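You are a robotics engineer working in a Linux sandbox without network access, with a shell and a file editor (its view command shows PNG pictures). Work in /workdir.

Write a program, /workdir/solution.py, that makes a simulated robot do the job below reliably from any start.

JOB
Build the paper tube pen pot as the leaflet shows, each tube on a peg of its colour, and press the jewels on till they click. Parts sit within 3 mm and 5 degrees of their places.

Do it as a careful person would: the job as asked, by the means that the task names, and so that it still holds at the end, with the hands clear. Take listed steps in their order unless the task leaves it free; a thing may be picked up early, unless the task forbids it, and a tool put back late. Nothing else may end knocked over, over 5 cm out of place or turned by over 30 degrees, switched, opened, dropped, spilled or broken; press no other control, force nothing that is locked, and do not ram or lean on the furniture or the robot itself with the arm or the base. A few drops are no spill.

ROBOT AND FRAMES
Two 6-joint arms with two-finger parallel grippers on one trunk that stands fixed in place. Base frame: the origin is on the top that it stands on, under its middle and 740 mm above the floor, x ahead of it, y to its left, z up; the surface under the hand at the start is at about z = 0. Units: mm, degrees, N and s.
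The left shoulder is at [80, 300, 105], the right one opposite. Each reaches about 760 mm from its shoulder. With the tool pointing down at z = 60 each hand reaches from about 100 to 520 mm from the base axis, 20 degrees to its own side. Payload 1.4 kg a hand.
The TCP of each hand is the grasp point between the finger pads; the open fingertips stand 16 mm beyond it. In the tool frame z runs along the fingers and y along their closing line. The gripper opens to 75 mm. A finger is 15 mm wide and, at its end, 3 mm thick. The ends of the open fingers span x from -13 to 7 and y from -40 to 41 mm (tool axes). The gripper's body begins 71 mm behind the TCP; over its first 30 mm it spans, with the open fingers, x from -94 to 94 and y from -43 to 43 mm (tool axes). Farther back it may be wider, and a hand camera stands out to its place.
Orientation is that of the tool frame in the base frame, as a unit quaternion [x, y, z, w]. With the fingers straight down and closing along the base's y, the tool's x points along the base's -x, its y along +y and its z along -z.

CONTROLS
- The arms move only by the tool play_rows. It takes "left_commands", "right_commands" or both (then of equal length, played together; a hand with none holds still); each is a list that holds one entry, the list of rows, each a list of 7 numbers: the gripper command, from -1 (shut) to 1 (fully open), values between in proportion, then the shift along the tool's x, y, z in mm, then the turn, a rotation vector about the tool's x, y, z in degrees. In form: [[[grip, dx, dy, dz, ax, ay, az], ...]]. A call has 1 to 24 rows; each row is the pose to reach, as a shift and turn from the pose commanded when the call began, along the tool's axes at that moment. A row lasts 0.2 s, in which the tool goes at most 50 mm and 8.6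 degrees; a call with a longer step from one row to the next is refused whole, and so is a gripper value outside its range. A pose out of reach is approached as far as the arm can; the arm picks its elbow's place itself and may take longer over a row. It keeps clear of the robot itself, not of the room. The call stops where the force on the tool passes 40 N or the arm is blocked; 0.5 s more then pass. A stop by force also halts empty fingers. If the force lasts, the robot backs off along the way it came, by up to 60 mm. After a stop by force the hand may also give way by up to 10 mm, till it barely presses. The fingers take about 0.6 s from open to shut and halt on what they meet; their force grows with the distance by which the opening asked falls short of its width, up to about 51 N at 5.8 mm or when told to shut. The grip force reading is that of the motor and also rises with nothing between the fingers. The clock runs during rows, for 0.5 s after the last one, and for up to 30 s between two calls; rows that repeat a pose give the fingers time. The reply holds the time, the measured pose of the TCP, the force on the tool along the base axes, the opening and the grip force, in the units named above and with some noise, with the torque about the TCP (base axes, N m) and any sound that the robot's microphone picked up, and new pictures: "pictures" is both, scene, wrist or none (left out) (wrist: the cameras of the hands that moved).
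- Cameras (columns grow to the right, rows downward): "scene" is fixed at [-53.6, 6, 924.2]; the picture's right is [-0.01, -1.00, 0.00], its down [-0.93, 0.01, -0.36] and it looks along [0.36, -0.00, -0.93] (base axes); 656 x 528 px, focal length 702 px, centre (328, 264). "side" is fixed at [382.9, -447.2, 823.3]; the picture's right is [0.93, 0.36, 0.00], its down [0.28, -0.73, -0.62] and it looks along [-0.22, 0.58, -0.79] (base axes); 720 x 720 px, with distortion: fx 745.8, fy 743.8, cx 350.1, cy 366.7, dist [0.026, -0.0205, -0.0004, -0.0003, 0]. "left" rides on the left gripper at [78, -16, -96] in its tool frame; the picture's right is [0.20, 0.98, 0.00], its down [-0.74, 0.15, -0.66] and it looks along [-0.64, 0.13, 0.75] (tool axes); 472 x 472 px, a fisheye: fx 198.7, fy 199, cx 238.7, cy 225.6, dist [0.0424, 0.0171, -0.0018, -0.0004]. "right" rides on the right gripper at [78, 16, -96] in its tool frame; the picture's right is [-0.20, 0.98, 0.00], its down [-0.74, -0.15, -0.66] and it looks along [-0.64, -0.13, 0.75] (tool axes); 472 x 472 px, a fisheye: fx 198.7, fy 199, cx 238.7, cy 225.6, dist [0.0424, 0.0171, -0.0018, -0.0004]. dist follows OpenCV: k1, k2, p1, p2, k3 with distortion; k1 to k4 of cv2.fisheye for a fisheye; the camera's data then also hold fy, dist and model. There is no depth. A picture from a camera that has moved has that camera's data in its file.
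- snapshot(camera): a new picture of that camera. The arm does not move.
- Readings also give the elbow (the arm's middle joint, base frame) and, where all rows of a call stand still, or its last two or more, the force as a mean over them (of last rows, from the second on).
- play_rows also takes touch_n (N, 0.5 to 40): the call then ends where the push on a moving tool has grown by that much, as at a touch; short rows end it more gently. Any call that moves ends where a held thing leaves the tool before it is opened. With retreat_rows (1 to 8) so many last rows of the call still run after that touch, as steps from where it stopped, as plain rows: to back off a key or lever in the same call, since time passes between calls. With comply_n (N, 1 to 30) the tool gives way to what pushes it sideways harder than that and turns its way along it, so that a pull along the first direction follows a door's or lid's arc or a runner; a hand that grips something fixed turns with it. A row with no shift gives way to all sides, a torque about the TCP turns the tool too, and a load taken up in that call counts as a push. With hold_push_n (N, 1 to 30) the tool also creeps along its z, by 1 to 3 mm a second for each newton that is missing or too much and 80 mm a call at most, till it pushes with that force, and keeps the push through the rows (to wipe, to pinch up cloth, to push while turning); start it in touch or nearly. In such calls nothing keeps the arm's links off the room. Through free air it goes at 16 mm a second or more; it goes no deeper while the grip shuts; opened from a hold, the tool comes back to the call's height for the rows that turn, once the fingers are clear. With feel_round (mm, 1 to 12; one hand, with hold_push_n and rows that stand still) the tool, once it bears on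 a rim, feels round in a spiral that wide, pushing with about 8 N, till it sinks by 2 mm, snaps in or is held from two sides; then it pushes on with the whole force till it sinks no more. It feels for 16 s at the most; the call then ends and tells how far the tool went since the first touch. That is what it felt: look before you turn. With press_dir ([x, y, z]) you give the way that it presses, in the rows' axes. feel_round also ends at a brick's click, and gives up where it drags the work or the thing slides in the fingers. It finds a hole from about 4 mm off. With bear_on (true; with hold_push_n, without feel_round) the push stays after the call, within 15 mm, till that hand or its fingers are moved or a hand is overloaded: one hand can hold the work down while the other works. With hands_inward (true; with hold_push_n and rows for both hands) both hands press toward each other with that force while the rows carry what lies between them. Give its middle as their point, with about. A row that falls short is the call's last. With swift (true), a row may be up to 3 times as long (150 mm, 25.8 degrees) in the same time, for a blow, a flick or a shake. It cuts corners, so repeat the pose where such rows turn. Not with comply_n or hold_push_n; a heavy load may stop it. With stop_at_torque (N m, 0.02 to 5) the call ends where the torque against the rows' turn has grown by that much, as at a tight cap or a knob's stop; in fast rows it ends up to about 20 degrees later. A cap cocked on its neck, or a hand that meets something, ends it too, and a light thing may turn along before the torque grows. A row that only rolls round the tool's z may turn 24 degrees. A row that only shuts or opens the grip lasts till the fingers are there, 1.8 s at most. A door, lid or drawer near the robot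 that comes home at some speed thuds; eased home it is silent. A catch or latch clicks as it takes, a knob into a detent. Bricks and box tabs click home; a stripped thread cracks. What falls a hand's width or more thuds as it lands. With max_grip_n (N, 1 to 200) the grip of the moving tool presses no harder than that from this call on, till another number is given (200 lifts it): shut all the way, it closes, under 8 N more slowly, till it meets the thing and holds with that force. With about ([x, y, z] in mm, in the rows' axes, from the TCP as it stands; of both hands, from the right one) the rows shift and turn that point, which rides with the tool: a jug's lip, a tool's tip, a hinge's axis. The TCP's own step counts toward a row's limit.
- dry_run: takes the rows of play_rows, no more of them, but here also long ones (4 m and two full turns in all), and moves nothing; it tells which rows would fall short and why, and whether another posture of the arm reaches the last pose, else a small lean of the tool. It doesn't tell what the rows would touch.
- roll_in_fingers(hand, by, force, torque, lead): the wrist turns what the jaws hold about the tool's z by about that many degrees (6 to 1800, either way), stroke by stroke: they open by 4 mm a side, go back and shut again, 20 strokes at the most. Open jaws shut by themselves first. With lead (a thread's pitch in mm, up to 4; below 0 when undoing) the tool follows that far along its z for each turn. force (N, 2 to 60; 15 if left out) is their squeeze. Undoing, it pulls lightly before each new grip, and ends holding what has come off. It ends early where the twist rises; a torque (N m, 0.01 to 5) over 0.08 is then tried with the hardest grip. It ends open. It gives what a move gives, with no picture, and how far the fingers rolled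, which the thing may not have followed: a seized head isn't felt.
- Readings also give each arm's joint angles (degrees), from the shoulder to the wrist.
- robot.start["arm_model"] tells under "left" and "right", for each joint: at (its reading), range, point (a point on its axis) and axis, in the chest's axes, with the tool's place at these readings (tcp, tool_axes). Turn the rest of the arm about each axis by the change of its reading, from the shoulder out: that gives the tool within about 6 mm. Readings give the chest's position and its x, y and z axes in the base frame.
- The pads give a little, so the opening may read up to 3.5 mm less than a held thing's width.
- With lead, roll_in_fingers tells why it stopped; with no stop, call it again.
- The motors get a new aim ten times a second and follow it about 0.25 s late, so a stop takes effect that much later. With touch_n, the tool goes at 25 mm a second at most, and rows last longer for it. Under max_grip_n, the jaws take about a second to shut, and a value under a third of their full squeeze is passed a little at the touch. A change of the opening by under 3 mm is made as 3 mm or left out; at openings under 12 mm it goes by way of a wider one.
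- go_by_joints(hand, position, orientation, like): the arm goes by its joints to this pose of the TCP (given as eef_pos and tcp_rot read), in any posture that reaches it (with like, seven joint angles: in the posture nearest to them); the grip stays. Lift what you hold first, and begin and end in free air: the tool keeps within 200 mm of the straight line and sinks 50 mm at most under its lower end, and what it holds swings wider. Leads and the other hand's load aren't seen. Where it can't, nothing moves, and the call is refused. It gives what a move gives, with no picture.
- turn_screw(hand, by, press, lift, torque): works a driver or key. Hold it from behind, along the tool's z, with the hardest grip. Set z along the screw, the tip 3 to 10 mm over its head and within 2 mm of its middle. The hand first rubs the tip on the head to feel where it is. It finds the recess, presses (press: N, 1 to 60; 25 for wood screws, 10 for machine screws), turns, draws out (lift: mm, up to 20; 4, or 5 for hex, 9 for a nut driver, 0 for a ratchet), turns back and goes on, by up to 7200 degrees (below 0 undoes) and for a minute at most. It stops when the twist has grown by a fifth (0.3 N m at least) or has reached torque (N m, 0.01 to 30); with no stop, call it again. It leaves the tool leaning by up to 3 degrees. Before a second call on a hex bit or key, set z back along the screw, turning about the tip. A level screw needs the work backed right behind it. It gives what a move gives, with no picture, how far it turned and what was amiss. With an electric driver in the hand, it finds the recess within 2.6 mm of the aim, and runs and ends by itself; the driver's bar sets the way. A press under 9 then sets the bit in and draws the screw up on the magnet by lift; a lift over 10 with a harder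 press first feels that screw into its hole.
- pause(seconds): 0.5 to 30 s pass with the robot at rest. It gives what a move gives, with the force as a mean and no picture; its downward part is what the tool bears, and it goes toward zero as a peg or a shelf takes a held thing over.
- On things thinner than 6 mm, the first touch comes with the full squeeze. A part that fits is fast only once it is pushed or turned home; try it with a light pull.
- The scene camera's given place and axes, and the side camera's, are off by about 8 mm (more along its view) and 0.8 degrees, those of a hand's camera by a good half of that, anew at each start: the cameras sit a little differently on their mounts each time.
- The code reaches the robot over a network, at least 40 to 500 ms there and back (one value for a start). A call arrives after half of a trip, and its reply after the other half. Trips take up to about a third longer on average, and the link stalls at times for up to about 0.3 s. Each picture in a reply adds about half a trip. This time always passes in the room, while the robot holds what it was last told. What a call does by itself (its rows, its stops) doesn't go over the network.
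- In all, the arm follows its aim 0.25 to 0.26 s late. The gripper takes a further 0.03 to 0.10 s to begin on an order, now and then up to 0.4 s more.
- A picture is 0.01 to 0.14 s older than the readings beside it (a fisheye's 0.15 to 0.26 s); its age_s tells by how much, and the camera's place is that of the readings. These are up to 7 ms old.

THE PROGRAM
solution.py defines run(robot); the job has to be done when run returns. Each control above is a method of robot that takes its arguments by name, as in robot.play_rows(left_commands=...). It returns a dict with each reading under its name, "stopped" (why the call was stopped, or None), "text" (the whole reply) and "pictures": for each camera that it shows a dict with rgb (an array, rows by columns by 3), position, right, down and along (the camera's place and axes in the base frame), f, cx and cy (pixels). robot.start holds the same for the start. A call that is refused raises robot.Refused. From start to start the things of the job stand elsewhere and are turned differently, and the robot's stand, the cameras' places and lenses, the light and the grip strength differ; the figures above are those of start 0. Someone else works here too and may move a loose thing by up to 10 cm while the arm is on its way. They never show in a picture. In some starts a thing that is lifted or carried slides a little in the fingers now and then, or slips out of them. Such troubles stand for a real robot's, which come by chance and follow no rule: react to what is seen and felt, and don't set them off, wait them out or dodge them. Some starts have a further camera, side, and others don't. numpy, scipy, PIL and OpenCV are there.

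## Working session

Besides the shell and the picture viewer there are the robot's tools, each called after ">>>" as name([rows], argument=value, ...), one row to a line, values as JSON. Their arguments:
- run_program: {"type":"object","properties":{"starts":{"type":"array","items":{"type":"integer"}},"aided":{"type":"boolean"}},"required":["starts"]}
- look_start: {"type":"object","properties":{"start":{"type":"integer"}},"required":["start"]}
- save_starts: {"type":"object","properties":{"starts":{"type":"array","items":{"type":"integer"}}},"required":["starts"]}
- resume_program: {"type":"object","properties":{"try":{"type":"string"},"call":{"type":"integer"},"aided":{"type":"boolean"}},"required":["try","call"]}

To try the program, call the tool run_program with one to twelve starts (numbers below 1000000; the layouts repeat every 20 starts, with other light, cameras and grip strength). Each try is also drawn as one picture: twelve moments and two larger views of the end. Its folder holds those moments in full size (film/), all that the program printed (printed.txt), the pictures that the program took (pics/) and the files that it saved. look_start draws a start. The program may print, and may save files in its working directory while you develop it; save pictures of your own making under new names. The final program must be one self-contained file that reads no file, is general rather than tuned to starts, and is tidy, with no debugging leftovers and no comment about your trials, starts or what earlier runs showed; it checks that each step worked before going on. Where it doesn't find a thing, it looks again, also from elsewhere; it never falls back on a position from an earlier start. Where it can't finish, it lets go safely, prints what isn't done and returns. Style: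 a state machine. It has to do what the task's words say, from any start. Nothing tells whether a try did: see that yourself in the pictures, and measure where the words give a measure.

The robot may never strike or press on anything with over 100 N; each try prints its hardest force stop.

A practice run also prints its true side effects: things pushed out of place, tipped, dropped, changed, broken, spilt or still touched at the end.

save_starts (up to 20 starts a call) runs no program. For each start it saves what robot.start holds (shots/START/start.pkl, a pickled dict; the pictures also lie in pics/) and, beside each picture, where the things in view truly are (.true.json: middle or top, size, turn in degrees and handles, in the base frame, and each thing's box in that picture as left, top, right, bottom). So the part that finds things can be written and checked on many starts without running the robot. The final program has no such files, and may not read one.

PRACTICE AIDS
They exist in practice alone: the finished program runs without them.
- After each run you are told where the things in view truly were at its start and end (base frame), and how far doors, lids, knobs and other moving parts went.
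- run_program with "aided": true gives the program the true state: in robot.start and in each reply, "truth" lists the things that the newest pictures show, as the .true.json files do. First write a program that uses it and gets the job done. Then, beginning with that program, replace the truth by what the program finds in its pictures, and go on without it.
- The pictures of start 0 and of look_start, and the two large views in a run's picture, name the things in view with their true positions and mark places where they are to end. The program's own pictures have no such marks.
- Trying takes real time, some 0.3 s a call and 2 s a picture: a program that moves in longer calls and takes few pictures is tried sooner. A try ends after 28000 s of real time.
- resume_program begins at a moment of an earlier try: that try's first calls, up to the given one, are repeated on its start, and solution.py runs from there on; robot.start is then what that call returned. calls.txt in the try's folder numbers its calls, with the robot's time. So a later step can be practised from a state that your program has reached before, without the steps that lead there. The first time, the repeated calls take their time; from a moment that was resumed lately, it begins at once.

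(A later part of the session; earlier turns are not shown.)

>>> run_program(starts=[148,152,153,154,155,156,157,158,159,160,161,162])

```text
start 148: the program ran to its end; ended at 885 s after 339 calls; force stops 0; side effects: none; picture: runs/030_start148/film.png
truly, at the start (base frame, mm): gold paper tube middle [254.0, 315.0, 53.0], turned -90.0 degrees; black paper tube middle [199.0, 262.0, 53.0], turned -90.0 degrees; purple paper tube middle [199.0, -21.0, 53.0], turned -90.0 degrees; purple paper tube middle [254.0, 368.0, 53.0], turned -90.0 degrees; black paper tube middle [254.0, -21.0, 53.0], turned -90.0 degrees; gold paper tube middle [199.0, 368.0, 53.0], turned -90.0 degrees; gold paper tube middle [199.0, 32.0, 53.0], turned -90.0 degrees; black paper tube middle [199.0, -74.0, 53.0], turned -90.0 degrees; purple paper tube middle [254.0, -74.0, 53.0], turned -90.0 degrees; purple paper tube middle [199.0, 315.0, 53.0], turned -90.0 degrees; black paper tube middle [254.0, 262.0, 53.0], turned -90.0 degrees; gold paper tube middle [254.0, 32.0, 53.0], turned -90.0 degrees; glitter rim middle [383.0, 313.0, 20.0], turned 135.0 degrees; pot divider middle [359.0, 147.0, 68.0], turned -90.0 degrees; red jewel middle [434.0, -36.0, 16.0], turned -140.0 degrees; red jewel middle [323.0, 79.0, 16.0], turned 85.0 degrees
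truly, at the end (base frame, mm): gold paper tube middle [248.0, 108.0, 67.0], turned -136.0 degrees; black paper tube middle [266.0, 119.0, 67.0], turned -93.0 degrees; purple paper tube middle [276.0, 137.0, 67.0], turned -90.0 degrees; purple paper tube middle [276.0, 157.0, 67.0], turned -179.0 degrees; black paper tube middle [209.0, 118.0, 67.0], turned -89.0 degrees; gold paper tube middle [227.0, 108.0, 67.0], turned -165.0 degrees; gold paper tube middle [227.0, 186.0, 67.0], turned -15.0 degrees; black paper tube middle [209.0, 176.0, 67.0], turned -30.0 degrees; purple paper tube middle [198.0, 137.0, 67.0], turned -90.0 degrees; purple paper tube middle [199.0, 158.0, 67.0], turned 151.0 degrees; black paper tube middle [266.0, 176.0, 67.0], turned -120.0 degrees; gold paper tube middle [248.0, 186.0, 67.0], turned -90.0 degrees; glitter rim middle [236.0, 148.0, 115.0], turned 90.0 degrees; pot divider middle [237.0, 147.0, 82.0], turned -90.0 degrees; red jewel middle [209.0, 176.0, 130.0], turned -126.0 degrees; red jewel middle [209.0, 121.0, 130.0], turned 70.0 degrees
The pen pot is built.

start 152: the program ran to its end; ended at 651 s after 307 calls; force stops 0; side effects: none; picture: runs/030_start152/film.png
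truly, at the start (base frame, mm): gold paper tube middle [304.0, 165.0, 53.0], turned -90.0 degrees; black paper tube middle [249.0, 112.0, 53.0], turned -90.0 degrees; purple paper tube middle [249.0, -171.0, 53.0], turned -90.0 degrees; purple paper tube middle [304.0, 218.0, 53.0], turned -90.0 degrees; black paper tube middle [304.0, -171.0, 53.0], turned -90.0 degrees; gold paper tube middle [249.0, 218.0, 53.0], turned -90.0 degrees; gold paper tube middle [249.0, -118.0, 53.0], turned -90.0 degrees; black paper tube middle [249.0, -224.0, 53.0], turned -90.0 degrees; purple paper tube middle [304.0, -224.0, 53.0], turned -90.0 degrees; purple paper tube middle [249.0, 165.0, 53.0], turned -90.0 degrees; black paper tube middle [304.0, 112.0, 53.0], turned -90.0 degrees; gold paper tube middle [304.0, -118.0, 53.0], turned -90.0 degrees; glitter rim middle [416.0, 175.0, 20.0], turned 41.0 degrees; pot divider middle [409.0, -3.0, 68.0], turned -90.0 degrees; red jewel middle [453.0, -175.0, 16.0], turned 6.0 degrees; red jewel middle [373.0, -25.0, 16.0], turned -12.0 degrees
truly, at the end (base frame, mm): gold paper tube middle [277.0, -42.0, 67.0], turned -134.0 degrees; black paper tube middle [259.0, -32.0, 67.0], turned -180.0 degrees; purple paper tube middle [248.0, -14.0, 67.0], turned 15.0 degrees; purple paper tube middle [326.0, 7.0, 67.0], turned -75.0 degrees; black paper tube middle [316.0, -31.0, 67.0], turned -93.0 degrees; gold paper tube middle [297.0, 36.0, 67.0], turned -118.0 degrees; gold paper tube middle [277.0, 36.0, 67.0], turned -120.0 degrees; purple paper tube middle [326.0, -13.0, 67.0], turned -30.0 degrees; purple paper tube middle [248.0, 7.0, 67.0], turned -120.0 degrees; black paper tube middle [259.0, 26.0, 67.0], turned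 -120.0 degrees; gold paper tube middle [298.0, -42.0, 67.0], turned -89.0 degrees; glitter rim middle [288.0, -3.0, 115.0], turned 1.0 degrees; pot divider middle [287.0, -3.0, 82.0], turned -90.0 degrees; red jewel middle [261.0, -31.0, 130.0], turned 37.0 degrees; red jewel middle [315.0, 25.0, 130.0], turned 21.0 degrees; red jewel middle [260.0, 24.0, 130.0], turned 14.0 degrees
The pen pot is built.

start 153: the program ran to its end; ended at 786 s after 324 calls; force stops 0; side effects: none; picture: runs/030_start153/film.png
truly, at the start (base frame, mm): gold paper tube middle [304.0, 315.0, 53.0], turned -90.0 degrees; black paper tube middle [249.0, 262.0, 53.0], turned -90.0 degrees; purple paper tube middle [249.0, -21.0, 53.0], turned -90.0 degrees; purple paper tube middle [304.0, 368.0, 53.0], turned -90.0 degrees; black paper tube middle [304.0, -21.0, 53.0], turned -90.0 degrees; gold paper tube middle [249.0, 368.0, 53.0], turned -90.0 degrees; gold paper tube middle [249.0, 32.0, 53.0], turned -90.0 degrees; black paper tube middle [249.0, -74.0, 53.0], turned -90.0 degrees; purple paper tube middle [304.0, -74.0, 53.0], turned -90.0 degrees; purple paper tube middle [249.0, 315.0, 53.0], turned -90.0 degrees; black paper tube middle [304.0, 262.0, 53.0], turned -90.0 degrees; gold paper tube middle [304.0, 32.0, 53.0], turned -90.0 degrees; glitter rim middle [420.0, 330.0, 20.0], turned -141.0 degrees; pot divider middle [409.0, 147.0, 68.0], turned -90.0 degrees; red jewel middle [505.0, -13.0, 16.0], turned 0.0 degrees; red jewel middle [497.0, 215.0, 16.0], turned -26.0 degrees
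truly, at the end (base frame, mm): gold paper tube middle [277.0, 186.0, 67.0], turned -120.0 degrees; black paper tube middle [259.0, 175.0, 67.0], turned -29.0 degrees; purple paper tube middle [326.0, 136.0, 67.0], turned -76.0 degrees; purple paper tube middle [248.0, 136.0, 67.0], turned -150.0 degrees; black paper tube middle [259.0, 119.0, 67.0], turned -74.0 degrees; gold paper tube middle [297.0, 186.0, 67.0], turned -120.0 degrees; gold paper tube middle [297.0, 108.0, 67.0], turned -15.0 degrees; black paper tube middle [316.0, 118.0, 67.0], turned -15.0 degrees; purple paper tube middle [326.0, 157.0, 67.0], turned -111.0 degrees; purple paper tube middle [248.0, 157.0, 67.0], turned 150.0 degrees; black paper tube middle [316.0, 175.0, 67.0], turned -106.0 degrees; gold paper tube middle [277.0, 108.0, 67.0], turned -90.0 degrees; glitter rim middle [286.0, 148.0, 115.0], turned -180.0 degrees; pot divider middle [287.0, 147.0, 82.0], turned -90.0 degrees; red jewel middle [259.0, 120.0, 130.0], turned 15.0 degrees; red jewel middle [259.0, 175.0, 130.0], turned -40.0 degrees
The pen pot is built.

start 154: the program ran to its end; ended at 756 s after 327 calls; force stops 0; side effects: none; picture: runs/030_start154/film.png
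truly, at the start (base frame, mm): gold paper tube middle [254.0, 215.0, 53.0], turned -90.0 degrees; black paper tube middle [199.0, 162.0, 53.0], turned -90.0 degrees; purple paper tube middle [199.0, -121.0, 53.0], turned -90.0 degrees; purple paper tube middle [254.0, 268.0, 53.0], turned -90.0 degrees; black paper tube middle [254.0, -121.0, 53.0], turned -90.0 degrees; gold paper tube middle [199.0, 268.0, 53.0], turned -90.0 degrees; gold paper tube middle [199.0, -68.0, 53.0], turned -90.0 degrees; black paper tube middle [199.0, -174.0, 53.0], turned -90.0 degrees; purple paper tube middle [254.0, -174.0, 53.0], turned -90.0 degrees; purple paper tube middle [199.0, 215.0, 53.0], turned -90.0 degrees; black paper tube middle [254.0, 162.0, 53.0], turned -90.0 degrees; gold paper tube middle [254.0, -68.0, 53.0], turned -90.0 degrees; glitter rim middle [393.0, 177.0, 20.0], turned 100.0 degrees; pot divider middle [359.0, 47.0, 68.0], turned -90.0 degrees; red jewel middle [389.0, 32.0, 16.0], turned -101.0 degrees; red jewel middle [437.0, 20.0, 16.0], turned 137.0 degrees
truly, at the end (base frame, mm): gold paper tube middle [247.0, 86.0, 67.0], turned -133.0 degrees; black paper tube middle [266.0, 18.0, 67.0], turned -121.0 degrees; purple paper tube middle [198.0, 36.0, 67.0], turned -46.0 degrees; purple paper tube middle [276.0, 58.0, 67.0], turned -150.0 degrees; black paper tube middle [209.0, 18.0, 67.0], turned -76.0 degrees; gold paper tube middle [227.0, 8.0, 67.0], turned -122.0 degrees; gold paper tube middle [227.0, 86.0, 67.0], turned -120.0 degrees; black paper tube middle [208.0, 75.0, 67.0], turned -46.0 degrees; purple paper tube middle [198.0, 57.0, 67.0], turned -122.0 degrees; purple paper tube middle [276.0, 36.0, 67.0], turned -165.0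 degrees; black paper tube middle [266.0, 75.0, 67.0], turned -100.0 degrees; gold paper tube middle [248.0, 8.0, 67.0], turned -60.0 degrees; glitter rim middle [237.0, 47.0, 115.0], turned 90.0 degrees; pot divider middle [237.0, 48.0, 82.0], turned -90.0 degrees; red jewel middle [265.0, 75.0, 130.0], turned -89.0 degrees; red jewel middle [209.0, 75.0, 130.0], turned 138.0 degrees
The pen pot is built.

start 155: the program ran to its end; ended at 972 s after 377 calls; force stops 0; side effects: none; picture: runs/030_start155/film.png
truly, at the start (base frame, mm): gold paper tube middle [304.0, 315.0, 53.0], turned -90.0 degrees; black paper tube middle [249.0, 262.0, 53.0], turned -90.0 degrees; purple paper tube middle [249.0, -21.0, 53.0], turned -90.0 degrees; purple paper tube middle [304.0, 368.0, 53.0], turned -90.0 degrees; black paper tube middle [304.0, -21.0, 53.0], turned -90.0 degrees; gold paper tube middle [249.0, 368.0, 53.0], turned -90.0 degrees; gold paper tube middle [249.0, 32.0, 53.0], turned -90.0 degrees; black paper tube middle [249.0, -74.0, 53.0], turned -90.0 degrees; purple paper tube middle [304.0, -74.0, 53.0], turned -90.0 degrees; purple paper tube middle [249.0, 315.0, 53.0], turned -90.0 degrees; black paper tube middle [304.0, 262.0, 53.0], turned -90.0 degrees; gold paper tube middle [304.0, 32.0, 53.0], turned -90.0 degrees; glitter rim middle [396.0, 287.0, 20.0], turned -112.0 degrees; pot divider middle [409.0, 147.0, 68.0], turned -90.0 degrees; red jewel middle [391.0, 60.0, 16.0], turned -109.0 degrees; red jewel middle [453.0, 99.0, 16.0], turned 172.0 degrees
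truly, at the end (base frame, mm): gold paper tube middle [276.0, 108.0, 67.0], turned -132.0 degrees; black paper tube middle [258.0, 176.0, 67.0], turned -121.0 degrees; purple paper tube middle [326.0, 136.0, 67.0], turned -60.0 degrees; purple paper tube middle [326.0, 158.0, 67.0], turned -179.0 degrees; black paper tube middle [258.0, 119.0, 67.0], turned -60.0 degrees; gold paper tube middle [277.0, 186.0, 67.0], turned -135.0 degrees; gold paper tube middle [297.0, 108.0, 67.0], turned -16.0 degrees; black paper tube middle [315.0, 118.0, 67.0], turned -16.0 degrees; purple paper tube middle [248.0, 136.0, 67.0], turned -90.0 degrees; purple paper tube middle [248.0, 157.0, 67.0], turned 151.0 degrees; black paper tube middle [315.0, 176.0, 67.0], turned -120.0 degrees; gold paper tube middle [298.0, 186.0, 67.0], turned -75.0 degrees; glitter rim middle [287.0, 146.0, 115.0], turned 180.0 degrees; pot divider middle [287.0, 144.0, 92.0], turned -90.0 degrees; red jewel middle [391.0, 60.0, 16.0], turned -109.0 degrees; red jewel middle [453.0, 99.0, 16.0], turned 172.0 degrees
Not done: 1 divider, 4 jewel (no arm can bring a divider to its place).

start 156: the program ran to its end; ended at 725 s after 280 calls; force stops 0; side effects: none; picture: runs/030_start156/film.png
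truly, at the start (base frame, mm): gold paper tube middle [254.0, 265.0, 53.0], turned -90.0 degrees; black paper tube middle [199.0, 212.0, 53.0], turned -90.0 degrees; purple paper tube middle [199.0, -71.0, 53.0], turned -90.0 degrees; purple paper tube middle [254.0, 318.0, 53.0], turned -90.0 degrees; black paper tube middle [254.0, -71.0, 53.0], turned -90.0 degrees; gold paper tube middle [199.0, 318.0, 53.0], turned -90.0 degrees; gold paper tube middle [199.0, -18.0, 53.0], turned -90.0 degrees; black paper tube middle [199.0, -124.0, 53.0], turned -90.0 degrees; purple paper tube middle [254.0, -124.0, 53.0], turned -90.0 degrees; purple paper tube middle [199.0, 265.0, 53.0], turned -90.0 degrees; black paper tube middle [254.0, 212.0, 53.0], turned -90.0 degrees; gold paper tube middle [254.0, -18.0, 53.0], turned -90.0 degrees; glitter rim middle [366.0, 267.0, 20.0], turned -170.0 degrees; pot divider middle [359.0, 97.0, 68.0], turned -90.0 degrees; red jewel middle [404.0, 96.0, 16.0], turned 149.0 degrees; red jewel middle [450.0, -97.0, 16.0], turned -96.0 degrees
truly, at the end (base frame, mm): gold paper tube middle [227.0, 136.0, 67.0], turned -120.0 degrees; black paper tube middle [209.0, 125.0, 67.0], turned -91.0 degrees; purple paper tube middle [198.0, 86.0, 67.0], turned -59.0 degrees; purple paper tube middle [276.0, 107.0, 67.0], turned 180.0 degrees; black paper tube middle [208.0, 68.0, 67.0], turned -75.0 degrees; gold paper tube middle [248.0, 58.0, 67.0], turned -135.0 degrees; gold paper tube middle [248.0, 136.0, 67.0], turned -97.0 degrees; black paper tube middle [266.0, 68.0, 67.0], turned -31.0 degrees; purple paper tube middle [276.0, 86.0, 67.0], turned -90.0 degrees; purple paper tube middle [198.0, 107.0, 67.0], turned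 150.0 degrees; black paper tube middle [266.0, 125.0, 67.0], turned -91.0 degrees; gold paper tube middle [227.0, 58.0, 67.0], turned -89.0 degrees; glitter rim middle [237.0, 98.0, 115.0], turned -180.0 degrees; pot divider middle [237.0, 97.0, 82.0], turned -90.0 degrees; red jewel middle [265.0, 126.0, 130.0], turned 179.0 degrees; red jewel middle [210.0, 71.0, 130.0], turned -80.0 degrees
The pen pot is built.

start 157: the program ran to its end; ended at 608 s after 293 calls; force stops 0; side effects: none; picture: runs/030_start157/film.png
truly, at the start (base frame, mm): gold paper tube middle [254.0, 265.0, 53.0], turned -90.0 degrees; black paper tube middle [199.0, 212.0, 53.0], turned -90.0 degrees; purple paper tube middle [199.0, -71.0, 53.0], turned -90.0 degrees; purple paper tube middle [254.0, 318.0, 53.0], turned -90.0 degrees; black paper tube middle [254.0, -71.0, 53.0], turned -90.0 degrees; gold paper tube middle [199.0, 318.0, 53.0], turned -90.0 degrees; gold paper tube middle [199.0, -18.0, 53.0], turned -90.0 degrees; black paper tube middle [199.0, -124.0, 53.0], turned -90.0 degrees; purple paper tube middle [254.0, -124.0, 53.0], turned -90.0 degrees; purple paper tube middle [199.0, 265.0, 53.0], turned -90.0 degrees; black paper tube middle [254.0, 212.0, 53.0], turned -90.0 degrees; gold paper tube middle [254.0, -18.0, 53.0], turned -90.0 degrees; glitter rim middle [368.0, 220.0, 20.0], turned 91.0 degrees; pot divider middle [359.0, 97.0, 68.0], turned -90.0 degrees; red jewel middle [392.0, -64.0, 16.0], turned 172.0 degrees; red jewel middle [307.0, -99.0, 16.0], turned 21.0 degrees
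truly, at the end (base frame, mm): gold paper tube middle [248.0, 58.0, 67.0], turned -149.0 degrees; black paper tube middle [266.0, 68.0, 67.0], turned -75.0 degrees; purple paper tube middle [276.0, 107.0, 67.0], turned -61.0 degrees; purple paper tube middle [198.0, 86.0, 67.0], turned -180.0 degrees; black paper tube middle [266.0, 125.0, 67.0], turned -54.0 degrees; gold paper tube middle [226.0, 57.0, 67.0], turned -158.0 degrees; gold paper tube middle [226.0, 136.0, 67.0], turned -15.0 degrees; black paper tube middle [208.0, 125.0, 67.0], turned -27.0 degrees; purple paper tube middle [198.0, 107.0, 67.0], turned -166.0 degrees; purple paper tube middle [276.0, 87.0, 67.0], turned 150.0 degrees; black paper tube middle [208.0, 68.0, 67.0], turned -124.0 degrees; gold paper tube middle [248.0, 136.0, 67.0], turned -90.0 degrees; glitter rim middle [237.0, 97.0, 115.0], turned 90.0 degrees; pot divider middle [237.0, 97.0, 82.0], turned -90.0 degrees; red jewel middle [265.0, 69.0, 130.0], turned 112.0 degrees; red jewel middle [210.0, 124.0, 130.0], turned 50.0 degrees
The pen pot is built.

start 158: the program ran to its end; ended at 1070 s after 381 calls; force stops 0; side effects: none; picture: runs/030_start158/film.png
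truly, at the start (base frame, mm): gold paper tube middle [304.0, 315.0, 53.0], turned -90.0 degrees; black paper tube middle [249.0, 262.0, 53.0], turned -90.0 degrees; purple paper tube middle [249.0, -21.0, 53.0], turned -90.0 degrees; purple paper tube middle [304.0, 368.0, 53.0], turned -90.0 degrees; black paper tube middle [304.0, -21.0, 53.0], turned -90.0 degrees; gold paper tube middle [249.0, 368.0, 53.0], turned -90.0 degrees; gold paper tube middle [249.0, 32.0, 53.0], turned -90.0 degrees; black paper tube middle [249.0, -74.0, 53.0], turned -90.0 degrees; purple paper tube middle [304.0, -74.0, 53.0], turned -90.0 degrees; purple paper tube middle [249.0, 315.0, 53.0], turned -90.0 degrees; black paper tube middle [304.0, 262.0, 53.0], turned -90.0 degrees; gold paper tube middle [304.0, 32.0, 53.0], turned -90.0 degrees; glitter rim middle [430.0, 263.0, 20.0], turned 32.0 degrees; pot divider middle [409.0, 147.0, 68.0], turned -90.0 degrees; red jewel middle [435.0, 102.0, 16.0], turned -178.0 degrees; red jewel middle [435.0, 58.0, 16.0], turned -140.0 degrees
truly, at the end (base frame, mm): gold paper tube middle [298.0, 108.0, 67.0], turned -120.0 degrees; black paper tube middle [315.0, 118.0, 67.0], turned -89.0 degrees; purple paper tube middle [326.0, 158.0, 67.0], turned -60.0 degrees; purple paper tube middle [248.0, 136.0, 67.0], turned -164.0 degrees; black paper tube middle [315.0, 176.0, 67.0], turned -74.0 degrees; gold paper tube middle [277.0, 108.0, 67.0], turned -134.0 degrees; gold paper tube middle [297.0, 186.0, 67.0], turned 1.0 degrees; black paper tube middle [258.0, 175.0, 67.0], turned -30.0 degrees; purple paper tube middle [326.0, 136.0, 67.0], turned -119.0 degrees; purple paper tube middle [248.0, 157.0, 67.0], turned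 134.0 degrees; black paper tube middle [259.0, 118.0, 67.0], turned -119.0 degrees; gold paper tube middle [276.0, 186.0, 67.0], turned -90.0 degrees; glitter rim middle [287.0, 148.0, 115.0], turned 1.0 degrees; pot divider middle [287.0, 147.0, 92.0], turned -89.0 degrees; red jewel middle [435.0, 102.0, 16.0], turned -178.0 degrees; red jewel middle [435.0, 58.0, 16.0], turned -140.0 degrees
Not done: 1 divider, 4 jewel (no arm can bring a divider to its place).

start 159: the program ran to its end; ended at 603 s after 303 calls; force stops 0; side effects: none; picture: runs/030_start159/film.png
truly, at the start (base frame, mm): gold paper tube middle [304.0, 265.0, 53.0], turned -90.0 degrees; black paper tube middle [249.0, 212.0, 53.0], turned -90.0 degrees; purple paper tube middle [249.0, -71.0, 53.0], turned -90.0 degrees; purple paper tube middle [304.0, 318.0, 53.0], turned -90.0 degrees; black paper tube middle [304.0, -71.0, 53.0], turned -90.0 degrees; gold paper tube middle [249.0, 318.0, 53.0], turned -90.0 degrees; gold paper tube middle [249.0, -18.0, 53.0], turned -90.0 degrees; black paper tube middle [249.0, -124.0, 53.0], turned -90.0 degrees; purple paper tube middle [304.0, -124.0, 53.0], turned -90.0 degrees; purple paper tube middle [249.0, 265.0, 53.0], turned -90.0 degrees; black paper tube middle [304.0, 212.0, 53.0], turned -90.0 degrees; gold paper tube middle [304.0, -18.0, 53.0], turned -90.0 degrees; glitter rim middle [446.0, 271.0, 20.0], turned 73.0 degrees; pot divider middle [409.0, 97.0, 68.0], turned -90.0 degrees; red jewel middle [463.0, -1.0, 16.0], turned -81.0 degrees; red jewel middle [388.0, 159.0, 16.0], turned -131.0 degrees
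truly, at the end (base frame, mm): gold paper tube middle [298.0, 58.0, 67.0], turned -135.0 degrees; black paper tube middle [316.0, 68.0, 67.0], turned -15.0 degrees; purple paper tube middle [248.0, 86.0, 67.0], turned -76.0 degrees; purple paper tube middle [326.0, 107.0, 67.0], turned -144.0 degrees; black paper tube middle [259.0, 68.0, 67.0], turned -64.0 degrees; gold paper tube middle [277.0, 58.0, 67.0], turned -120.0 degrees; gold paper tube middle [277.0, 136.0, 67.0], turned -15.0 degrees; black paper tube middle [258.0, 125.0, 67.0], turned -47.0 degrees; purple paper tube middle [248.0, 107.0, 67.0], turned -121.0 degrees; purple paper tube middle [326.0, 86.0, 67.0], turned -164.0 degrees; black paper tube middle [316.0, 125.0, 67.0], turned -104.0 degrees; gold paper tube middle [298.0, 136.0, 67.0], turned -75.0 degrees; glitter rim middle [287.0, 98.0, 115.0], turned 0.0 degrees; pot divider middle [287.0, 97.0, 82.0], turned -90.0 degrees; red jewel middle [315.0, 126.0, 130.0], turned -127.0 degrees; red jewel middle [315.0, 71.0, 130.0], turned -146.0 degrees
The pen pot is built.

start 160: the program ran to its end; ended at 630 s after 297 calls; force stops 0; side effects: none; picture: runs/030_start160/film.png
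truly, at the start (base frame, mm): gold paper tube middle [254.0, 215.0, 53.0], turned -90.0 degrees; black paper tube middle [199.0, 162.0, 53.0], turned -90.0 degrees; purple paper tube middle [199.0, -121.0, 53.0], turned -90.0 degrees; purple paper tube middle [254.0, 268.0, 53.0], turned -90.0 degrees; black paper tube middle [254.0, -121.0, 53.0], turned -90.0 degrees; gold paper tube middle [199.0, 268.0, 53.0], turned -90.0 degrees; gold paper tube middle [199.0, -68.0, 53.0], turned -90.0 degrees; black paper tube middle [199.0, -174.0, 53.0], turned -90.0 degrees; purple paper tube middle [254.0, -174.0, 53.0], turned -90.0 degrees; purple paper tube middle [199.0, 215.0, 53.0], turned -90.0 degrees; black paper tube middle [254.0, 162.0, 53.0], turned -90.0 degrees; gold paper tube middle [254.0, -68.0, 53.0], turned -90.0 degrees; glitter rim middle [393.0, 200.0, 20.0], turned -102.0 degrees; pot divider middle [359.0, 47.0, 68.0], turned -90.0 degrees; red jewel middle [406.0, 107.0, 16.0], turned -178.0 degrees; red jewel middle [452.0, -35.0, 16.0], turned 99.0 degrees
truly, at the end (base frame, mm): gold paper tube middle [248.0, 86.0, 67.0], turned -134.0 degrees; black paper tube middle [208.0, 75.0, 67.0], turned 0.0 degrees; purple paper tube middle [198.0, 36.0, 67.0], turned -60.0 degrees; purple paper tube middle [276.0, 57.0, 67.0], turned -165.0 degrees; black paper tube middle [209.0, 18.0, 67.0], turned -73.0 degrees; gold paper tube middle [227.0, 8.0, 67.0], turned -121.0 degrees; gold paper tube middle [227.0, 86.0, 67.0], turned -105.0 degrees; black paper tube middle [266.0, 18.0, 67.0], turned -30.0 degrees; purple paper tube middle [198.0, 57.0, 67.0], turned -105.0 degrees; purple paper tube middle [276.0, 36.0, 67.0], turned 165.0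 degrees; black paper tube middle [266.0, 75.0, 67.0], turned -90.0 degrees; gold paper tube middle [248.0, 8.0, 67.0], turned -75.0 degrees; glitter rim middle [236.0, 47.0, 115.0], turned 180.0 degrees; pot divider middle [237.0, 47.0, 82.0], turned -90.0 degrees; red jewel middle [208.0, 75.0, 130.0], turned 165.0 degrees; red jewel middle [208.0, 20.0, 130.0], turned 113.0 degrees
The pen pot is built.

start 161: the program ran to its end; ended at 614 s after 298 calls; force stops 0; side effects: none; picture: runs/030_start161/film.png
truly, at the start (base frame, mm): gold paper tube middle [304.0, 215.0, 53.0], turned -90.0 degrees; black paper tube middle [249.0, 162.0, 53.0], turned -90.0 degrees; purple paper tube middle [249.0, -121.0, 53.0], turned -90.0 degrees; purple paper tube middle [304.0, 268.0, 53.0], turned -90.0 degrees; black paper tube middle [304.0, -121.0, 53.0], turned -90.0 degrees; gold paper tube middle [249.0, 268.0, 53.0], turned -90.0 degrees; gold paper tube middle [249.0, -68.0, 53.0], turned -90.0 degrees; black paper tube middle [249.0, -174.0, 53.0], turned -90.0 degrees; purple paper tube middle [304.0, -174.0, 53.0], turned -90.0 degrees; purple paper tube middle [249.0, 215.0, 53.0], turned -90.0 degrees; black paper tube middle [304.0, 162.0, 53.0], turned -90.0 degrees; gold paper tube middle [304.0, -68.0, 53.0], turned -90.0 degrees; glitter rim middle [443.0, 238.0, 20.0], turned -88.0 degrees; pot divider middle [409.0, 47.0, 68.0], turned -90.0 degrees; red jewel middle [502.0, 136.0, 16.0], turned 9.0 degrees; red jewel middle [400.0, -132.0, 16.0], turned 45.0 degrees
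truly, at the end (base frame, mm): gold paper tube middle [277.0, 86.0, 67.0], turned -120.0 degrees; black paper tube middle [259.0, 18.0, 67.0], turned -42.0 degrees; purple paper tube middle [248.0, 36.0, 67.0], turned -75.0 degrees; purple paper tube middle [326.0, 58.0, 67.0], turned -150.0 degrees; black paper tube middle [316.0, 18.0, 67.0], turned -60.0 degrees; gold paper tube middle [298.0, 86.0, 67.0], turned -104.0 degrees; gold paper tube middle [277.0, 8.0, 67.0], turned 0.0 degrees; black paper tube middle [259.0, 75.0, 67.0], turned -48.0 degrees; purple paper tube middle [248.0, 57.0, 67.0], turned -120.0 degrees; purple paper tube middle [326.0, 37.0, 67.0], turned -168.0 degrees; black paper tube middle [316.0, 76.0, 67.0], turned -87.0 degrees; gold paper tube middle [298.0, 8.0, 67.0], turned -89.0 degrees; glitter rim middle [286.0, 47.0, 115.0], turned -90.0 degrees; pot divider middle [287.0, 47.0, 82.0], turned -90.0 degrees; red jewel middle [258.0, 74.0, 130.0], turned -6.0 degrees; red jewel middle [258.0, 19.0, 130.0], turned 90.0 degrees
The pen pot is built.

start 162: the program ran to its end; ended at 623 s after 299 calls; force stops 0; side effects: none; picture: runs/030_start162/film.png
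truly, at the start (base frame, mm): gold paper tube middle [254.0, 215.0, 53.0], turned -90.0 degrees; black paper tube middle [199.0, 162.0, 53.0], turned -90.0 degrees; purple paper tube middle [199.0, -121.0, 53.0], turned -90.0 degrees; purple paper tube middle [254.0, 268.0, 53.0], turned -90.0 degrees; black paper tube middle [254.0, -121.0, 53.0], turned -90.0 degrees; gold paper tube middle [199.0, 268.0, 53.0], turned -90.0 degrees; gold paper tube middle [199.0, -68.0, 53.0], turned -90.0 degrees; black paper tube middle [199.0, -174.0, 53.0], turned -90.0 degrees; purple paper tube middle [254.0, -174.0, 53.0], turned -90.0 degrees; purple paper tube middle [199.0, 215.0, 53.0], turned -90.0 degrees; black paper tube middle [254.0, 162.0, 53.0], turned -90.0 degrees; gold paper tube middle [254.0, -68.0, 53.0], turned -90.0 degrees; glitter rim middle [369.0, 197.0, 20.0], turned -90.0 degrees; pot divider middle [359.0, 47.0, 68.0], turned -90.0 degrees; red jewel middle [452.0, 232.0, 16.0], turned -69.0 degrees; red jewel middle [390.0, -45.0, 16.0], turned -8.0 degrees
truly, at the end (base frame, mm): gold paper tube middle [248.0, 8.0, 67.0], turned -127.0 degrees; purple paper tube middle [198.0, 36.0, 67.0], turned -105.0 degrees; purple paper tube middle [276.0, 58.0, 67.0], turned -165.0 degrees; black paper tube middle [208.0, 18.0, 67.0], turned -75.0 degrees; gold paper tube middle [227.0, 86.0, 67.0], turned -120.0 degrees; gold paper tube middle [248.0, 86.0, 67.0], turned -90.0 degrees; black paper tube middle [208.0, 75.0, 67.0], turned -45.0 degrees; purple paper tube middle [198.0, 57.0, 67.0], turned -121.0 degrees; purple paper tube middle [276.0, 37.0, 67.0], turned 165.0 degrees; black paper tube middle [266.0, 76.0, 67.0], turned -90.0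 degrees; gold paper tube middle [227.0, 8.0, 67.0], turned -91.0 degrees; glitter rim middle [236.0, 48.0, 115.0], turned -91.0 degrees; pot divider middle [237.0, 47.0, 82.0], turned -90.0 degrees; red jewel middle [264.0, 75.0, 130.0], turned -84.0 degrees; red jewel middle [209.0, 76.0, 130.0], turned 67.0 degrees; red jewel middle [263.0, 20.0, 130.0], turned 136.0 degrees
The pen pot is built.
```

```bash
cd /workdir; for s in 155 158; do echo == $s; awk '/CHOOSE.*divider/{f=1} f' runs/030_start$s/out.txt | cut -c1-220 | head -70; done
```

```text
== 155
469s #205 CHOOSE right  divider at [120.2   0.1] cost 4.0 rel 39 pitch 54
487s #213     watch v198 d=[ 0.  -0.   0.7  0.  -0.3  0.1] gain=0.00 op=2.0 off=[ 0.8  1.4 57.1] tilt=0.5 F=[-1.5, -0.6, 0.3]
491s #214     watch v199 d=[-0.   0.  -0.7 -0.   0.3 -0.1] gain=0.00 op=2.0 off=[ -0.4  -1.2 113.3] tilt=0.3 F=[-0.5, -0.2, -0.1]
491s #214   carry seat 0 turn 0.0
492s #215     watch v200 d=[ 0.  0.  0. -0.  0.  0.] gain=0.00 op=2.0 off=[ -1.   -1.4 107.6] tilt=0.5 F=[-0.2, 0.4, 1.1]
494s #216     watch v201 d=[-0. -0. -0. -0. -0. -0.] gain=0.00 op=2.0 off=[ -1.6   0.5 111.2] tilt=0.3 F=[-0.6, -0.5, -1.3]
495s #217     watch v202 d=[0. 0. 0. 0. 0. 0.] gain=0.00 op=2.0 off=[ -0.5  -0.2 110. ] tilt=0.2 F=[0.0, -0.8, 1.0]
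500s #218     watch v203 d=[-0.  -0.1  0.5 -0.  -0.2  0. ] gain=0.00 op=2.0 off=[-0.1  0.5 40.2] tilt=0.3 F=[0.8, -0.2, -1.3]
501s #219     watch v204 d=[ 0. -0. -0. -0.  0. -0.] gain=0.00 op=2.0 off=[-1.2  1.7 44. ] tilt=0.2 F=[-0.6, -0.2, -0.2]
503s #220     watch v205 d=[-0.   0.1  0.  -0.  -0.   0. ] gain=0.00 op=2.0 off=[-0.6  1.  43.2] tilt=0.2 F=[-0.3, -0.3, -0.1]
504s #221     watch v206 d=[ 0.  -0.1  0.  -0.  -0.  -0. ] gain=0.00 op=2.0 off=[ 0.7 -1.3 40.8] tilt=0.2 F=[0.8, 0.7, -0.6]
506s #222     watch v207 d=[ 0. -0. -0. -0.  0. -0.] gain=0.00 op=2.0 off=[ 1.3 -0.5 42.3] tilt=0.2 F=[1.1, 1.0, 0.2]
509s #223     watch v208 d=[-0.  -0.  -0.   0.1  0.  -0. ] gain=0.00 op=2.0 off=[ 0.3  0.5 -0.1] tilt=0.1 F=[0.6, 0.4, 0.6]
513s #225   placed v209 [-0.1 -3.   6.8 -1.4  0.  -0. ] 0.86 False
516s #226   placed v210 [-0.1 -2.8  6.8 -1.5  0.1  0.1] 0.76 False
518s #227   placed v211 [-0.1  3.5 -1.3  2.6  0.   0.1] 0.8 False
530s #232     watch v216 d=[ 0.  -0.6  0.7  0.3 -0.2 -0.1] gain=0.01 op=2.0 off=[-1.1  1.3 42.9] tilt=0.6 F=[-0.7, 0.2, 0.4]
531s #233     watch v217 d=[ 0.  -0.   0.1 -0.  -0.  -0. ] gain=0.00 op=2.0 off=[-1.2  1.3 42.5] tilt=0.2 F=[0.1, 0.3, 0.1]
533s #234     watch v218 d=[ 0.  -0.2  0.1  0.  -0.  -0.1] gain=0.00 op=2.0 off=[ 1.   0.6 40.7] tilt=0.1 F=[-0.1, 0.9, -0.3]
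534s #235     watch v219 d=[-0.   0.1 -0.2 -0.   0.1  0.1] gain=0.00 op=2.0 off=[ 0.4 -0.5 42.4] tilt=0.4 F=[-0.6, -0.2, 0.2]
537s #236    TEXT ["stopped in row 11 (right hand): the force on the tool changed by as much as was asked; the commanded pose now lies on the row's line, as far along as "] [-0.1, -0.8, -0.7]
537s #236     watch v220 d=[-0.1  0.4  0.  -0.1 -0.   0.2] gain=0.00 op=2.0 off=[-0.5 -0.1  9.6] tilt=0.3 F=[-0.1, -0.8, -0.7]
541s #238   placed v221 [-0.  -1.5 14.8 -1.5 -0.1 -0. ] 0.87 False
544s #239   placed v222 [ 0.   1.2 10.5  0.1 -0.   0.1] 0.76 False
547s #240   placed v223 [ 0.  -4.7 11.2 -3.1 -0.1 -0. ] 0.85 False
559s #246     watch v229 d=[-0.1 -0.2  0.9 -0.  -0.4 -0. ] gain=0.00 op=2.0 off=[ 0.3  1.7 41.4] tilt=0.3 F=[1.0, 1.9, 0.3]
560s #247     watch v230 d=[-0.  -0.   0.1  0.1 -0.   0. ] gain=0.02 op=2.0 off=[ 0.2  1.2 42.7] tilt=0.4 F=[-0.1, 1.0, 0.2]
564s #248     watch v231 d=[ 0.   0.1 -0.1 -0.1  0.  -0. ] gain=0.00 op=2.0 off=[-0.8 -0.2  2. ] tilt=0.1 F=[0.4, -0.1, 0.9]
568s #250   placed v232 [-0.  -0.   5.7  1.7  0.1  0.1] 0.79 False
571s #251   placed v233 [-0.1  4.5  5.9  3.   0.   0.2] 0.76 False
573s #252   placed v234 [-0.1  4.5 -0.4  2.9 -0.1 -0.1] 0.76 False
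589s #260     watch v242 d=[-0.  -0.4  1.3  0.1 -0.5 -0.2] gain=0.00 op=2.0 off=[ 0.4  2.3 41.3] tilt=1.1 F=[-0.1, -1.0, -0.4]
590s #261     watch v243 d=[ 0.  -0.  -0.2 -0.   0.1 -0. ] gain=0.00 op=2.0 off=[ 0.5  0.8 43.4] tilt=0.2 F=[0.4, -1.7, -1.1]
592s #262     watch v244 d=[-0.  -0.   0.2 -0.  -0.1 -0. ] gain=0.00 op=2.0 off=[-0.7 -0.8 40.8] tilt=0.4 F=[1.2, 0.1, 0.0]
595s #263    TEXT ["stopped in row 11 (right hand): the force on the tool changed by as much as was asked; the commanded pose now lies on the row's line, as far along as "] [-0.5, -0.4, -0.2]
595s #263     watch v245 d=[ 0.   0.5 -1.4 -0.   0.5  0.2] gain=0.00 op=2.0 off=[-0.  -0.3 10.7] tilt=0.3 F=[-0.5, -0.4, -0.2]
599s #265   placed v246 [ 0.2  1.4 13.7 -2.9  0.1  0.1] 0.87 False
602s #266   placed v247 [-0.1 -0.3 10.  -1.3 -0.1 -0.1] 0.72 False
604s #267   placed v248 [-0.1 -0.4  9.9 -1.3 -0.1 -0.1] 0.75 False
616s #273     watch v254 d=[ 0.  -0.9  1.3  0.2 -0.5 -0.3] gain=0.00 op=2.0 off=[-0.8  2.1 38.3] tilt=0.5 F=[-0.6, 0.0, -1.8]
618s #274     watch v255 d=[ 0.2 -0.2 -0.1 -0.1  0.1 -0.2] gain=0.00 op=2.0 off=[ 0.2 -0.1 45.3] tilt=0.3 F=[-0.6, -0.3, -1.0]
620s #275     watch v256 d=[-0.   0.1  0.  -0.1 -0.   0. ] gain=0.00 op=2.0 off=[ 0.6  0.4 43.4] tilt=0.1 F=[-1.2, 0.0, -0.2]
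623s #276    TEXT ["stopped in row 10 (right hand): the force on the tool changed by as much as was asked; the commanded pose now lies on the row's line, as far along as "] [-1.0, -0.9, 0.3]
623s #276     watch v257 d=[-0.3  0.8  0.1 -0.  -0.1  0.3] gain=0.00 op=2.0 off=[-0.5 -0.1 10.2] tilt=0.5 F=[-1.0, -0.9, 0.3]
626s #278   placed v258 [ 0.1 -1.5 13.5 -2.9  0.1 -0.1] 0.89 False
630s #279   placed v259 [ 0.2 -0.2 14.2 -1.5 -0.1 -0.1] 0.73 False
632s #280   placed v260 [ 0.1 -1.7  9.8 -1.5 -0.1 -0.2] 0.76 False
632s #280 TROUBLE in check Trouble("the divider isn't in its place") v260
635s #282 STATE recover -> search
673s #293 search [('r', None), ('j', None), ('j', None), ('j', None), ('j', None), ('d', None)] 12 v268
673s #293 TROUBLE in choose Trouble('no arm can bring a divider to its place') v268
673s #293 STATE recover -> search
713s #304 search [('r', None), ('j', None), ('j', None), ('j', None), ('j', None)] 12 v277
713s #304 TROUBLE in choose Trouble('no divider for this step is seen') v277
713s #304 STATE recover -> search
747s #315 search [('r', None), ('j', None), ('j', None), ('j', None), ('j', None), ('d', None)] 12 v286
747s #315 TROUBLE in choose Trouble('no arm can bring a divider to its place') v286
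747s #315 STATE recover -> search
788s #325 search [('r', None), ('j', None), ('j', None), ('j', None), ('j', None), ('d', None)] 12 v294
788s #325 TROUBLE in choose Trouble('no arm can bring a divider to its place') v294
788s #325 STATE recover -> search
827s #335 search [('r', None), ('j', None), ('j', None), ('j', None), ('j', None)] 12 v302
827s #335 TROUBLE in choose Trouble('no divider for this step is seen') v302
827s #335 STATE recover -> search
861s #346 search [('r', None), ('j', None), ('j', None), ('j', None), ('j', None)] 12 v311
861s #346 TROUBLE in choose Trouble('no divider for this step is seen') v311
861s #346 STATE recover -> search
894s #356 search [('r', None), ('j', None), ('j', None), ('j', None), ('j', None), ('d', None)] 12 v319
894s #356 TROUBLE in choose Trouble('no arm can bring a divider to its place') v319
894s #356 STATE recover -> search
== 158
492s #204 CHOOSE right  divider at [120.3   0.3] cost 3.9 rel 38 pitch 54
512s #213     watch v197 d=[ 0.3 -0.6 -0.   0.3  0.1 -0.2] gain=0.00 op=2.2 off=[-0.2 -0.9 56.4] tilt=0.6 F=[-0.2, -0.4, -0.4]
516s #214     watch v198 d=[ 0.2  0.2 -0.3 -0.2  0.2 -0. ] gain=0.00 op=2.2 off=[ -3.6  -2.1 114.8] tilt=0.7 F=[0.1, -1.3, -0.5]
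516s #214   carry seat 0 turn 0.0
517s #215     watch v199 d=[-0.1  0.   0.1 -0.  -0.  -0. ] gain=0.00 op=2.2 off=[ -0.9  -2.2 109.4] tilt=0.6 F=[0.4, 1.2, -0.1]
522s #216     watch v200 d=[-0.5  0.4  0.3 -0.1 -0.3  0.3] gain=0.01 op=2.2 off=[-2.2  0.1 42.1] tilt=0.0 F=[0.1, 0.9, -0.7]
523s #217     watch v201 d=[ 0.  0. -0. -0.  0.  0.] gain=0.01 op=2.2 off=[-1.9  0.7 42.3] tilt=0.3 F=[-1.5, 0.3, 0.6]
525s #218     watch v202 d=[ 0. -0.  0.  0. -0.  0.] gain=0.00 op=2.2 off=[-0.2  0.5 42.7] tilt=0.4 F=[-0.5, -0.8, 0.4]
528s #219     watch v203 d=[ 0.  0. -0. -0.  0. -0.] gain=0.00 op=2.2 off=[-0.2 -0.3 -0.1] tilt=0.1 F=[0.4, 0.9, -0.3]
532s #221   placed v204 [-0.1 -6.   9.   0.  -0.1  0.1] 0.7 False
536s #222   placed v205 [-0.2 -1.4  7.3 -0.1 -0.1  0.2] 0.68 False
540s #223   placed v206 [-0.2  4.4 -0.6  3.2 -0.1  0.1] 0.67 False
560s #234     watch v217 d=[-0.1 -0.2  1.3  0.1 -0.6 -0.1] gain=0.00 op=2.2 off=[ 1.5  0.6 41.7] tilt=0.9 F=[0.1, -0.3, -0.9]
562s #235     watch v218 d=[ 0.  -0.  -0.1 -0.   0.   0. ] gain=0.00 op=2.2 off=[-0.1  0.1 42.2] tilt=0.1 F=[0.2, -0.9, -1.5]
565s #236    TEXT ["stopped in row 12 (right hand): the force on the tool changed by as much as was asked; the commanded pose now lies on the row's line, as far along as "] [0.2, -0.3, 0.1]
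565s #236     watch v219 d=[ 0.2  0.1 -2.  -0.1  0.8  0. ] gain=0.00 op=2.2 off=[0.6 1.5 9.9] tilt=0.6 F=[0.2, -0.3, 0.1]
569s #238   placed v220 [-0.1  3.  15.8  0.   0.   0.1] 0.78 False
572s #239   placed v221 [-0.1 -0.2  9.  -1.4 -0.   0.1] 0.7 False
576s #240   placed v222 [-0.2  1.7  9.   1.3 -0.1 -0.1] 0.73 False
591s #247     watch v229 d=[ 0.2 -0.1 -0.8 -0.1  0.4 -0.1] gain=0.00 op=2.2 off=[-0.   0.4 43.7] tilt=0.3 F=[-1.3, 0.0, -0.3]
592s #248     watch v230 d=[-0.   0.1  0.  -0.  -0.   0. ] gain=0.03 op=2.2 off=[-0.8 -0.5 40.8] tilt=0.4 F=[0.2, 1.4, -0.3]
594s #249     watch v231 d=[ 0. -0.  0. -0. -0. -0.] gain=0.01 op=2.2 off=[-1.3  0.7 40.3] tilt=0.2 F=[-0.1, 1.0, -0.1]
595s #250     watch v232 d=[ 0.   0.  -0.2 -0.   0.1 -0. ] gain=0.00 op=2.2 off=[-0.2 -0.4 42.6] tilt=0.1 F=[0.4, 0.8, -1.0]
599s #251    TEXT ["stopped in row 12 (right hand): the force on the tool changed by as much as was asked; the commanded pose now lies on the row's line, as far along as "] [1.4, 1.8, 0.5]
599s #251     watch v233 d=[-0.5  0.1  2.7  0.1 -1.2  0.2] gain=0.00 op=2.2 off=[0.1 5.3 7.1] tilt=2.5 F=[1.4, 1.8, 0.5]
603s #253   placed v234 [ 0.1  4.5  8.1 -1.5  0.1  0.2] 0.82 False
606s #254   placed v235 [-0.  -0.   9.1 -1.6 -0.1  0.2] 0.84 False
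608s #255   placed v236 [-0.  -0.3  9.2 -1.4 -0.1  0.2] 0.82 False
626s #264     watch v245 d=[-0.1 -0.7  1.9  0.3 -0.8 -0.2] gain=0.00 op=2.2 off=[-0.   1.3 40.2] tilt=0.6 F=[0.7, 0.0, -0.8]
628s #265     watch v246 d=[ 0.   0.1 -0.  -0.1  0.  -0. ] gain=0.00 op=2.2 off=[-0.4  0.8 41.2] tilt=0.4 F=[0.4, -0.1, 0.1]
631s #266    TEXT ["stopped in row 12 (right hand): the force on the tool changed by as much as was asked; the commanded pose now lies on the row's line, as far along as "] [-1.4, 0.1, -0.5]
631s #266     watch v247 d=[ 0.1  0.6 -1.3 -0.2  0.6  0.2] gain=0.00 op=2.2 off=[ 0.7  6.1 11.8] tilt=1.2 F=[-1.4, 0.1, -0.5]
635s #268   placed v248 [ 0.  -1.5 17.5 -2.9  0.1  0.2] 0.77 False
638s #269   placed v249 [ 0.  -0.2  9.8 -1.4  0.1  0.3] 0.69 False
641s #270   placed v250 [ 0.1 -0.4  9.6 -1.3  0.   0.3] 0.75 False
654s #276     watch v256 d=[ 0.3  0.2 -1.8 -0.4  0.8 -0.1] gain=0.00 op=2.2 off=[-0.5 -2.  39.5] tilt=1.1 F=[-0.3, 0.1, -0.4]
655s #277     watch v257 d=[-0.   0.2  0.1 -0.2 -0.  -0. ] gain=0.00 op=2.2 off=[-0.9 -0.1 42.7] tilt=0.1 F=[0.1, 1.1, -0.4]
659s #278     watch v258 d=[-0.1 -0.3  0.7  0.3 -0.3  0.1] gain=0.00 op=2.2 off=[1.1 8.5 9.6] tilt=2.3 F=[-1.0, 0.7, 4.6]
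663s #280   placed v259 [ 0.1  4.5 10.5 -3.   0.1  0.1] 0.82 False
666s #281   placed v260 [-0.1  1.4  9.1 -1.5 -0.1  0.2] 0.79 False
669s #282   placed v261 [-0.1  1.2  9.1 -1.3 -0.1  0.2] 0.83 False
669s #282 TROUBLE in check Trouble("the divider isn't in its place") v261
672s #284 STATE recover -> search
712s #295 search [('r', None), ('j', None), ('j', None), ('j', None), ('j', None), ('d', None)] 12 v269
712s #295 TROUBLE in choose Trouble('no arm can bring a divider to its place') v269
712s #295 STATE recover -> search
758s #306 search [('r', None), ('j', None), ('j', None), ('j', None), ('j', None)] 12 v278
758s #306 TROUBLE in choose Trouble('no divider for this step is seen') v278
758s #306 STATE recover -> search
798s #317 search [('r', None), ('j', None), ('j', None), ('j', None), ('j', None)] 12 v287
798s #317 TROUBLE in choose Trouble('no divider for this step is seen') v287
798s #317 STATE recover -> search
842s #327 search [('r', None), ('j', None), ('j', None), ('j', None), ('j', None)] 12 v295
842s #327 TROUBLE in choose Trouble('no divider for this step is seen') v295
842s #327 STATE recover -> search
886s #337 search [('r', None), ('j', None), ('j', None), ('j', None), ('j', None)] 12 v303
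886s #337 TROUBLE in choose Trouble('no divider for this step is seen') v303
886s #337 STATE recover -> search
929s #348 search [('r', None), ('j', None), ('j', None), ('j', None), ('j', None)] 12 v312
929s #348 TROUBLE in choose Trouble('no divider for this step is seen') v312
929s #348 STATE recover -> search
977s #359 search [('r', None), ('j', None), ('j', None), ('j', None), ('j', None), ('d', None)] 12 v321
977s #359 TROUBLE in choose Trouble('no arm can bring a divider to its place') v321
977s #359 STATE recover -> search
1027s #370 search [('r', None), ('j', None), ('j', None), ('j', None), ('j', None), ('d', None)] 12 v330
1027s #370 TROUBLE in choose Trouble('no arm can bring a divider to its place') v330
1027s #370 STATE recover -> search
1070s #381 search [('r', None), ('j', None), ('j', None), ('j', None), ('j', None)] 12 v339
1070s #381 TROUBLE in choose Trouble('no divider for this step is seen') v339
1070s #381 STATE give_up -> finish
```

```bash
cd /workdir && for s in 148 152 153 154 156 157 159 160 161 162; do echo == $s; grep -E "TROUBLE|STATE|SLID|grid lost|thud|cpu" runs/030_start$s/out.txt | cut -c1-170; done
```

```text
== 148
666s #244 TROUBLE in approach Trouble("the jewel isn't where it was") v221
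670s #246 STATE recover -> search
808s #306 TROUBLE in press_on Trouble("the jewel doesn't click on") v278
811s #307 STATE recover -> carry
885s #339 cpu 70
== 152
610s #285 STATE put_down -> choose
651s #307 cpu 63
== 153
719s #290 STATE put_down -> choose
786s #324 cpu 74
== 154
600s #258 TROUBLE in grasp Trouble('the jewel left the fingers') v238
602s #260 STATE recover -> search
756s #327 cpu 60
== 156
474s #174     watch v162 d=[ 6.8  2.3 10.8 -9.3  1.8  2.5] gain=0.53 SLID op=25.5 off=[ -2.2   3.2 114.6] tilt=9.8 F=[-0.2, -0.2, -0.6]
477s #175     watch v163 d=[0. 0. 0. 0. 0. 0.] gain=0.00 SLID op=25.5 off=[ 1.2  0.3 35.3] tilt=0.3 F=[-0.7, 0.4, -0.4]
480s #176     watch v164 d=[ 0.   0.   0.  -0.  -0.  -0.1] gain=0.00 SLID op=25.5 off=[ 0.   0.2 13.1] tilt=0.1 F=[0.0, -0.1, 0.8]
482s #177     watch v165 d=[-0.   0.  -0.  -0.  -0.  -0.1] gain=0.00 SLID op=25.5 off=[0.  0.5 3.3] tilt=0.2 F=[0.8, 0.1, 0.4]
484s #178     watch v166 d=[-0.  0. -0.  0.  0.  0.] gain=0.00 SLID op=25.5 off=[ 0.2 -1.  -0.2] tilt=0.4 F=[-0.1, 0.1, 4.3]
725s #280 cpu 57
== 157
541s #258    grid lost 233
608s #293 cpu 57
== 159
603s #303 cpu 61
== 160
630s #297 cpu 60
== 161
465s #218    grid lost 205
478s #227    grid lost 214
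614s #298 cpu 53
== 162
623s #299 cpu 54
```

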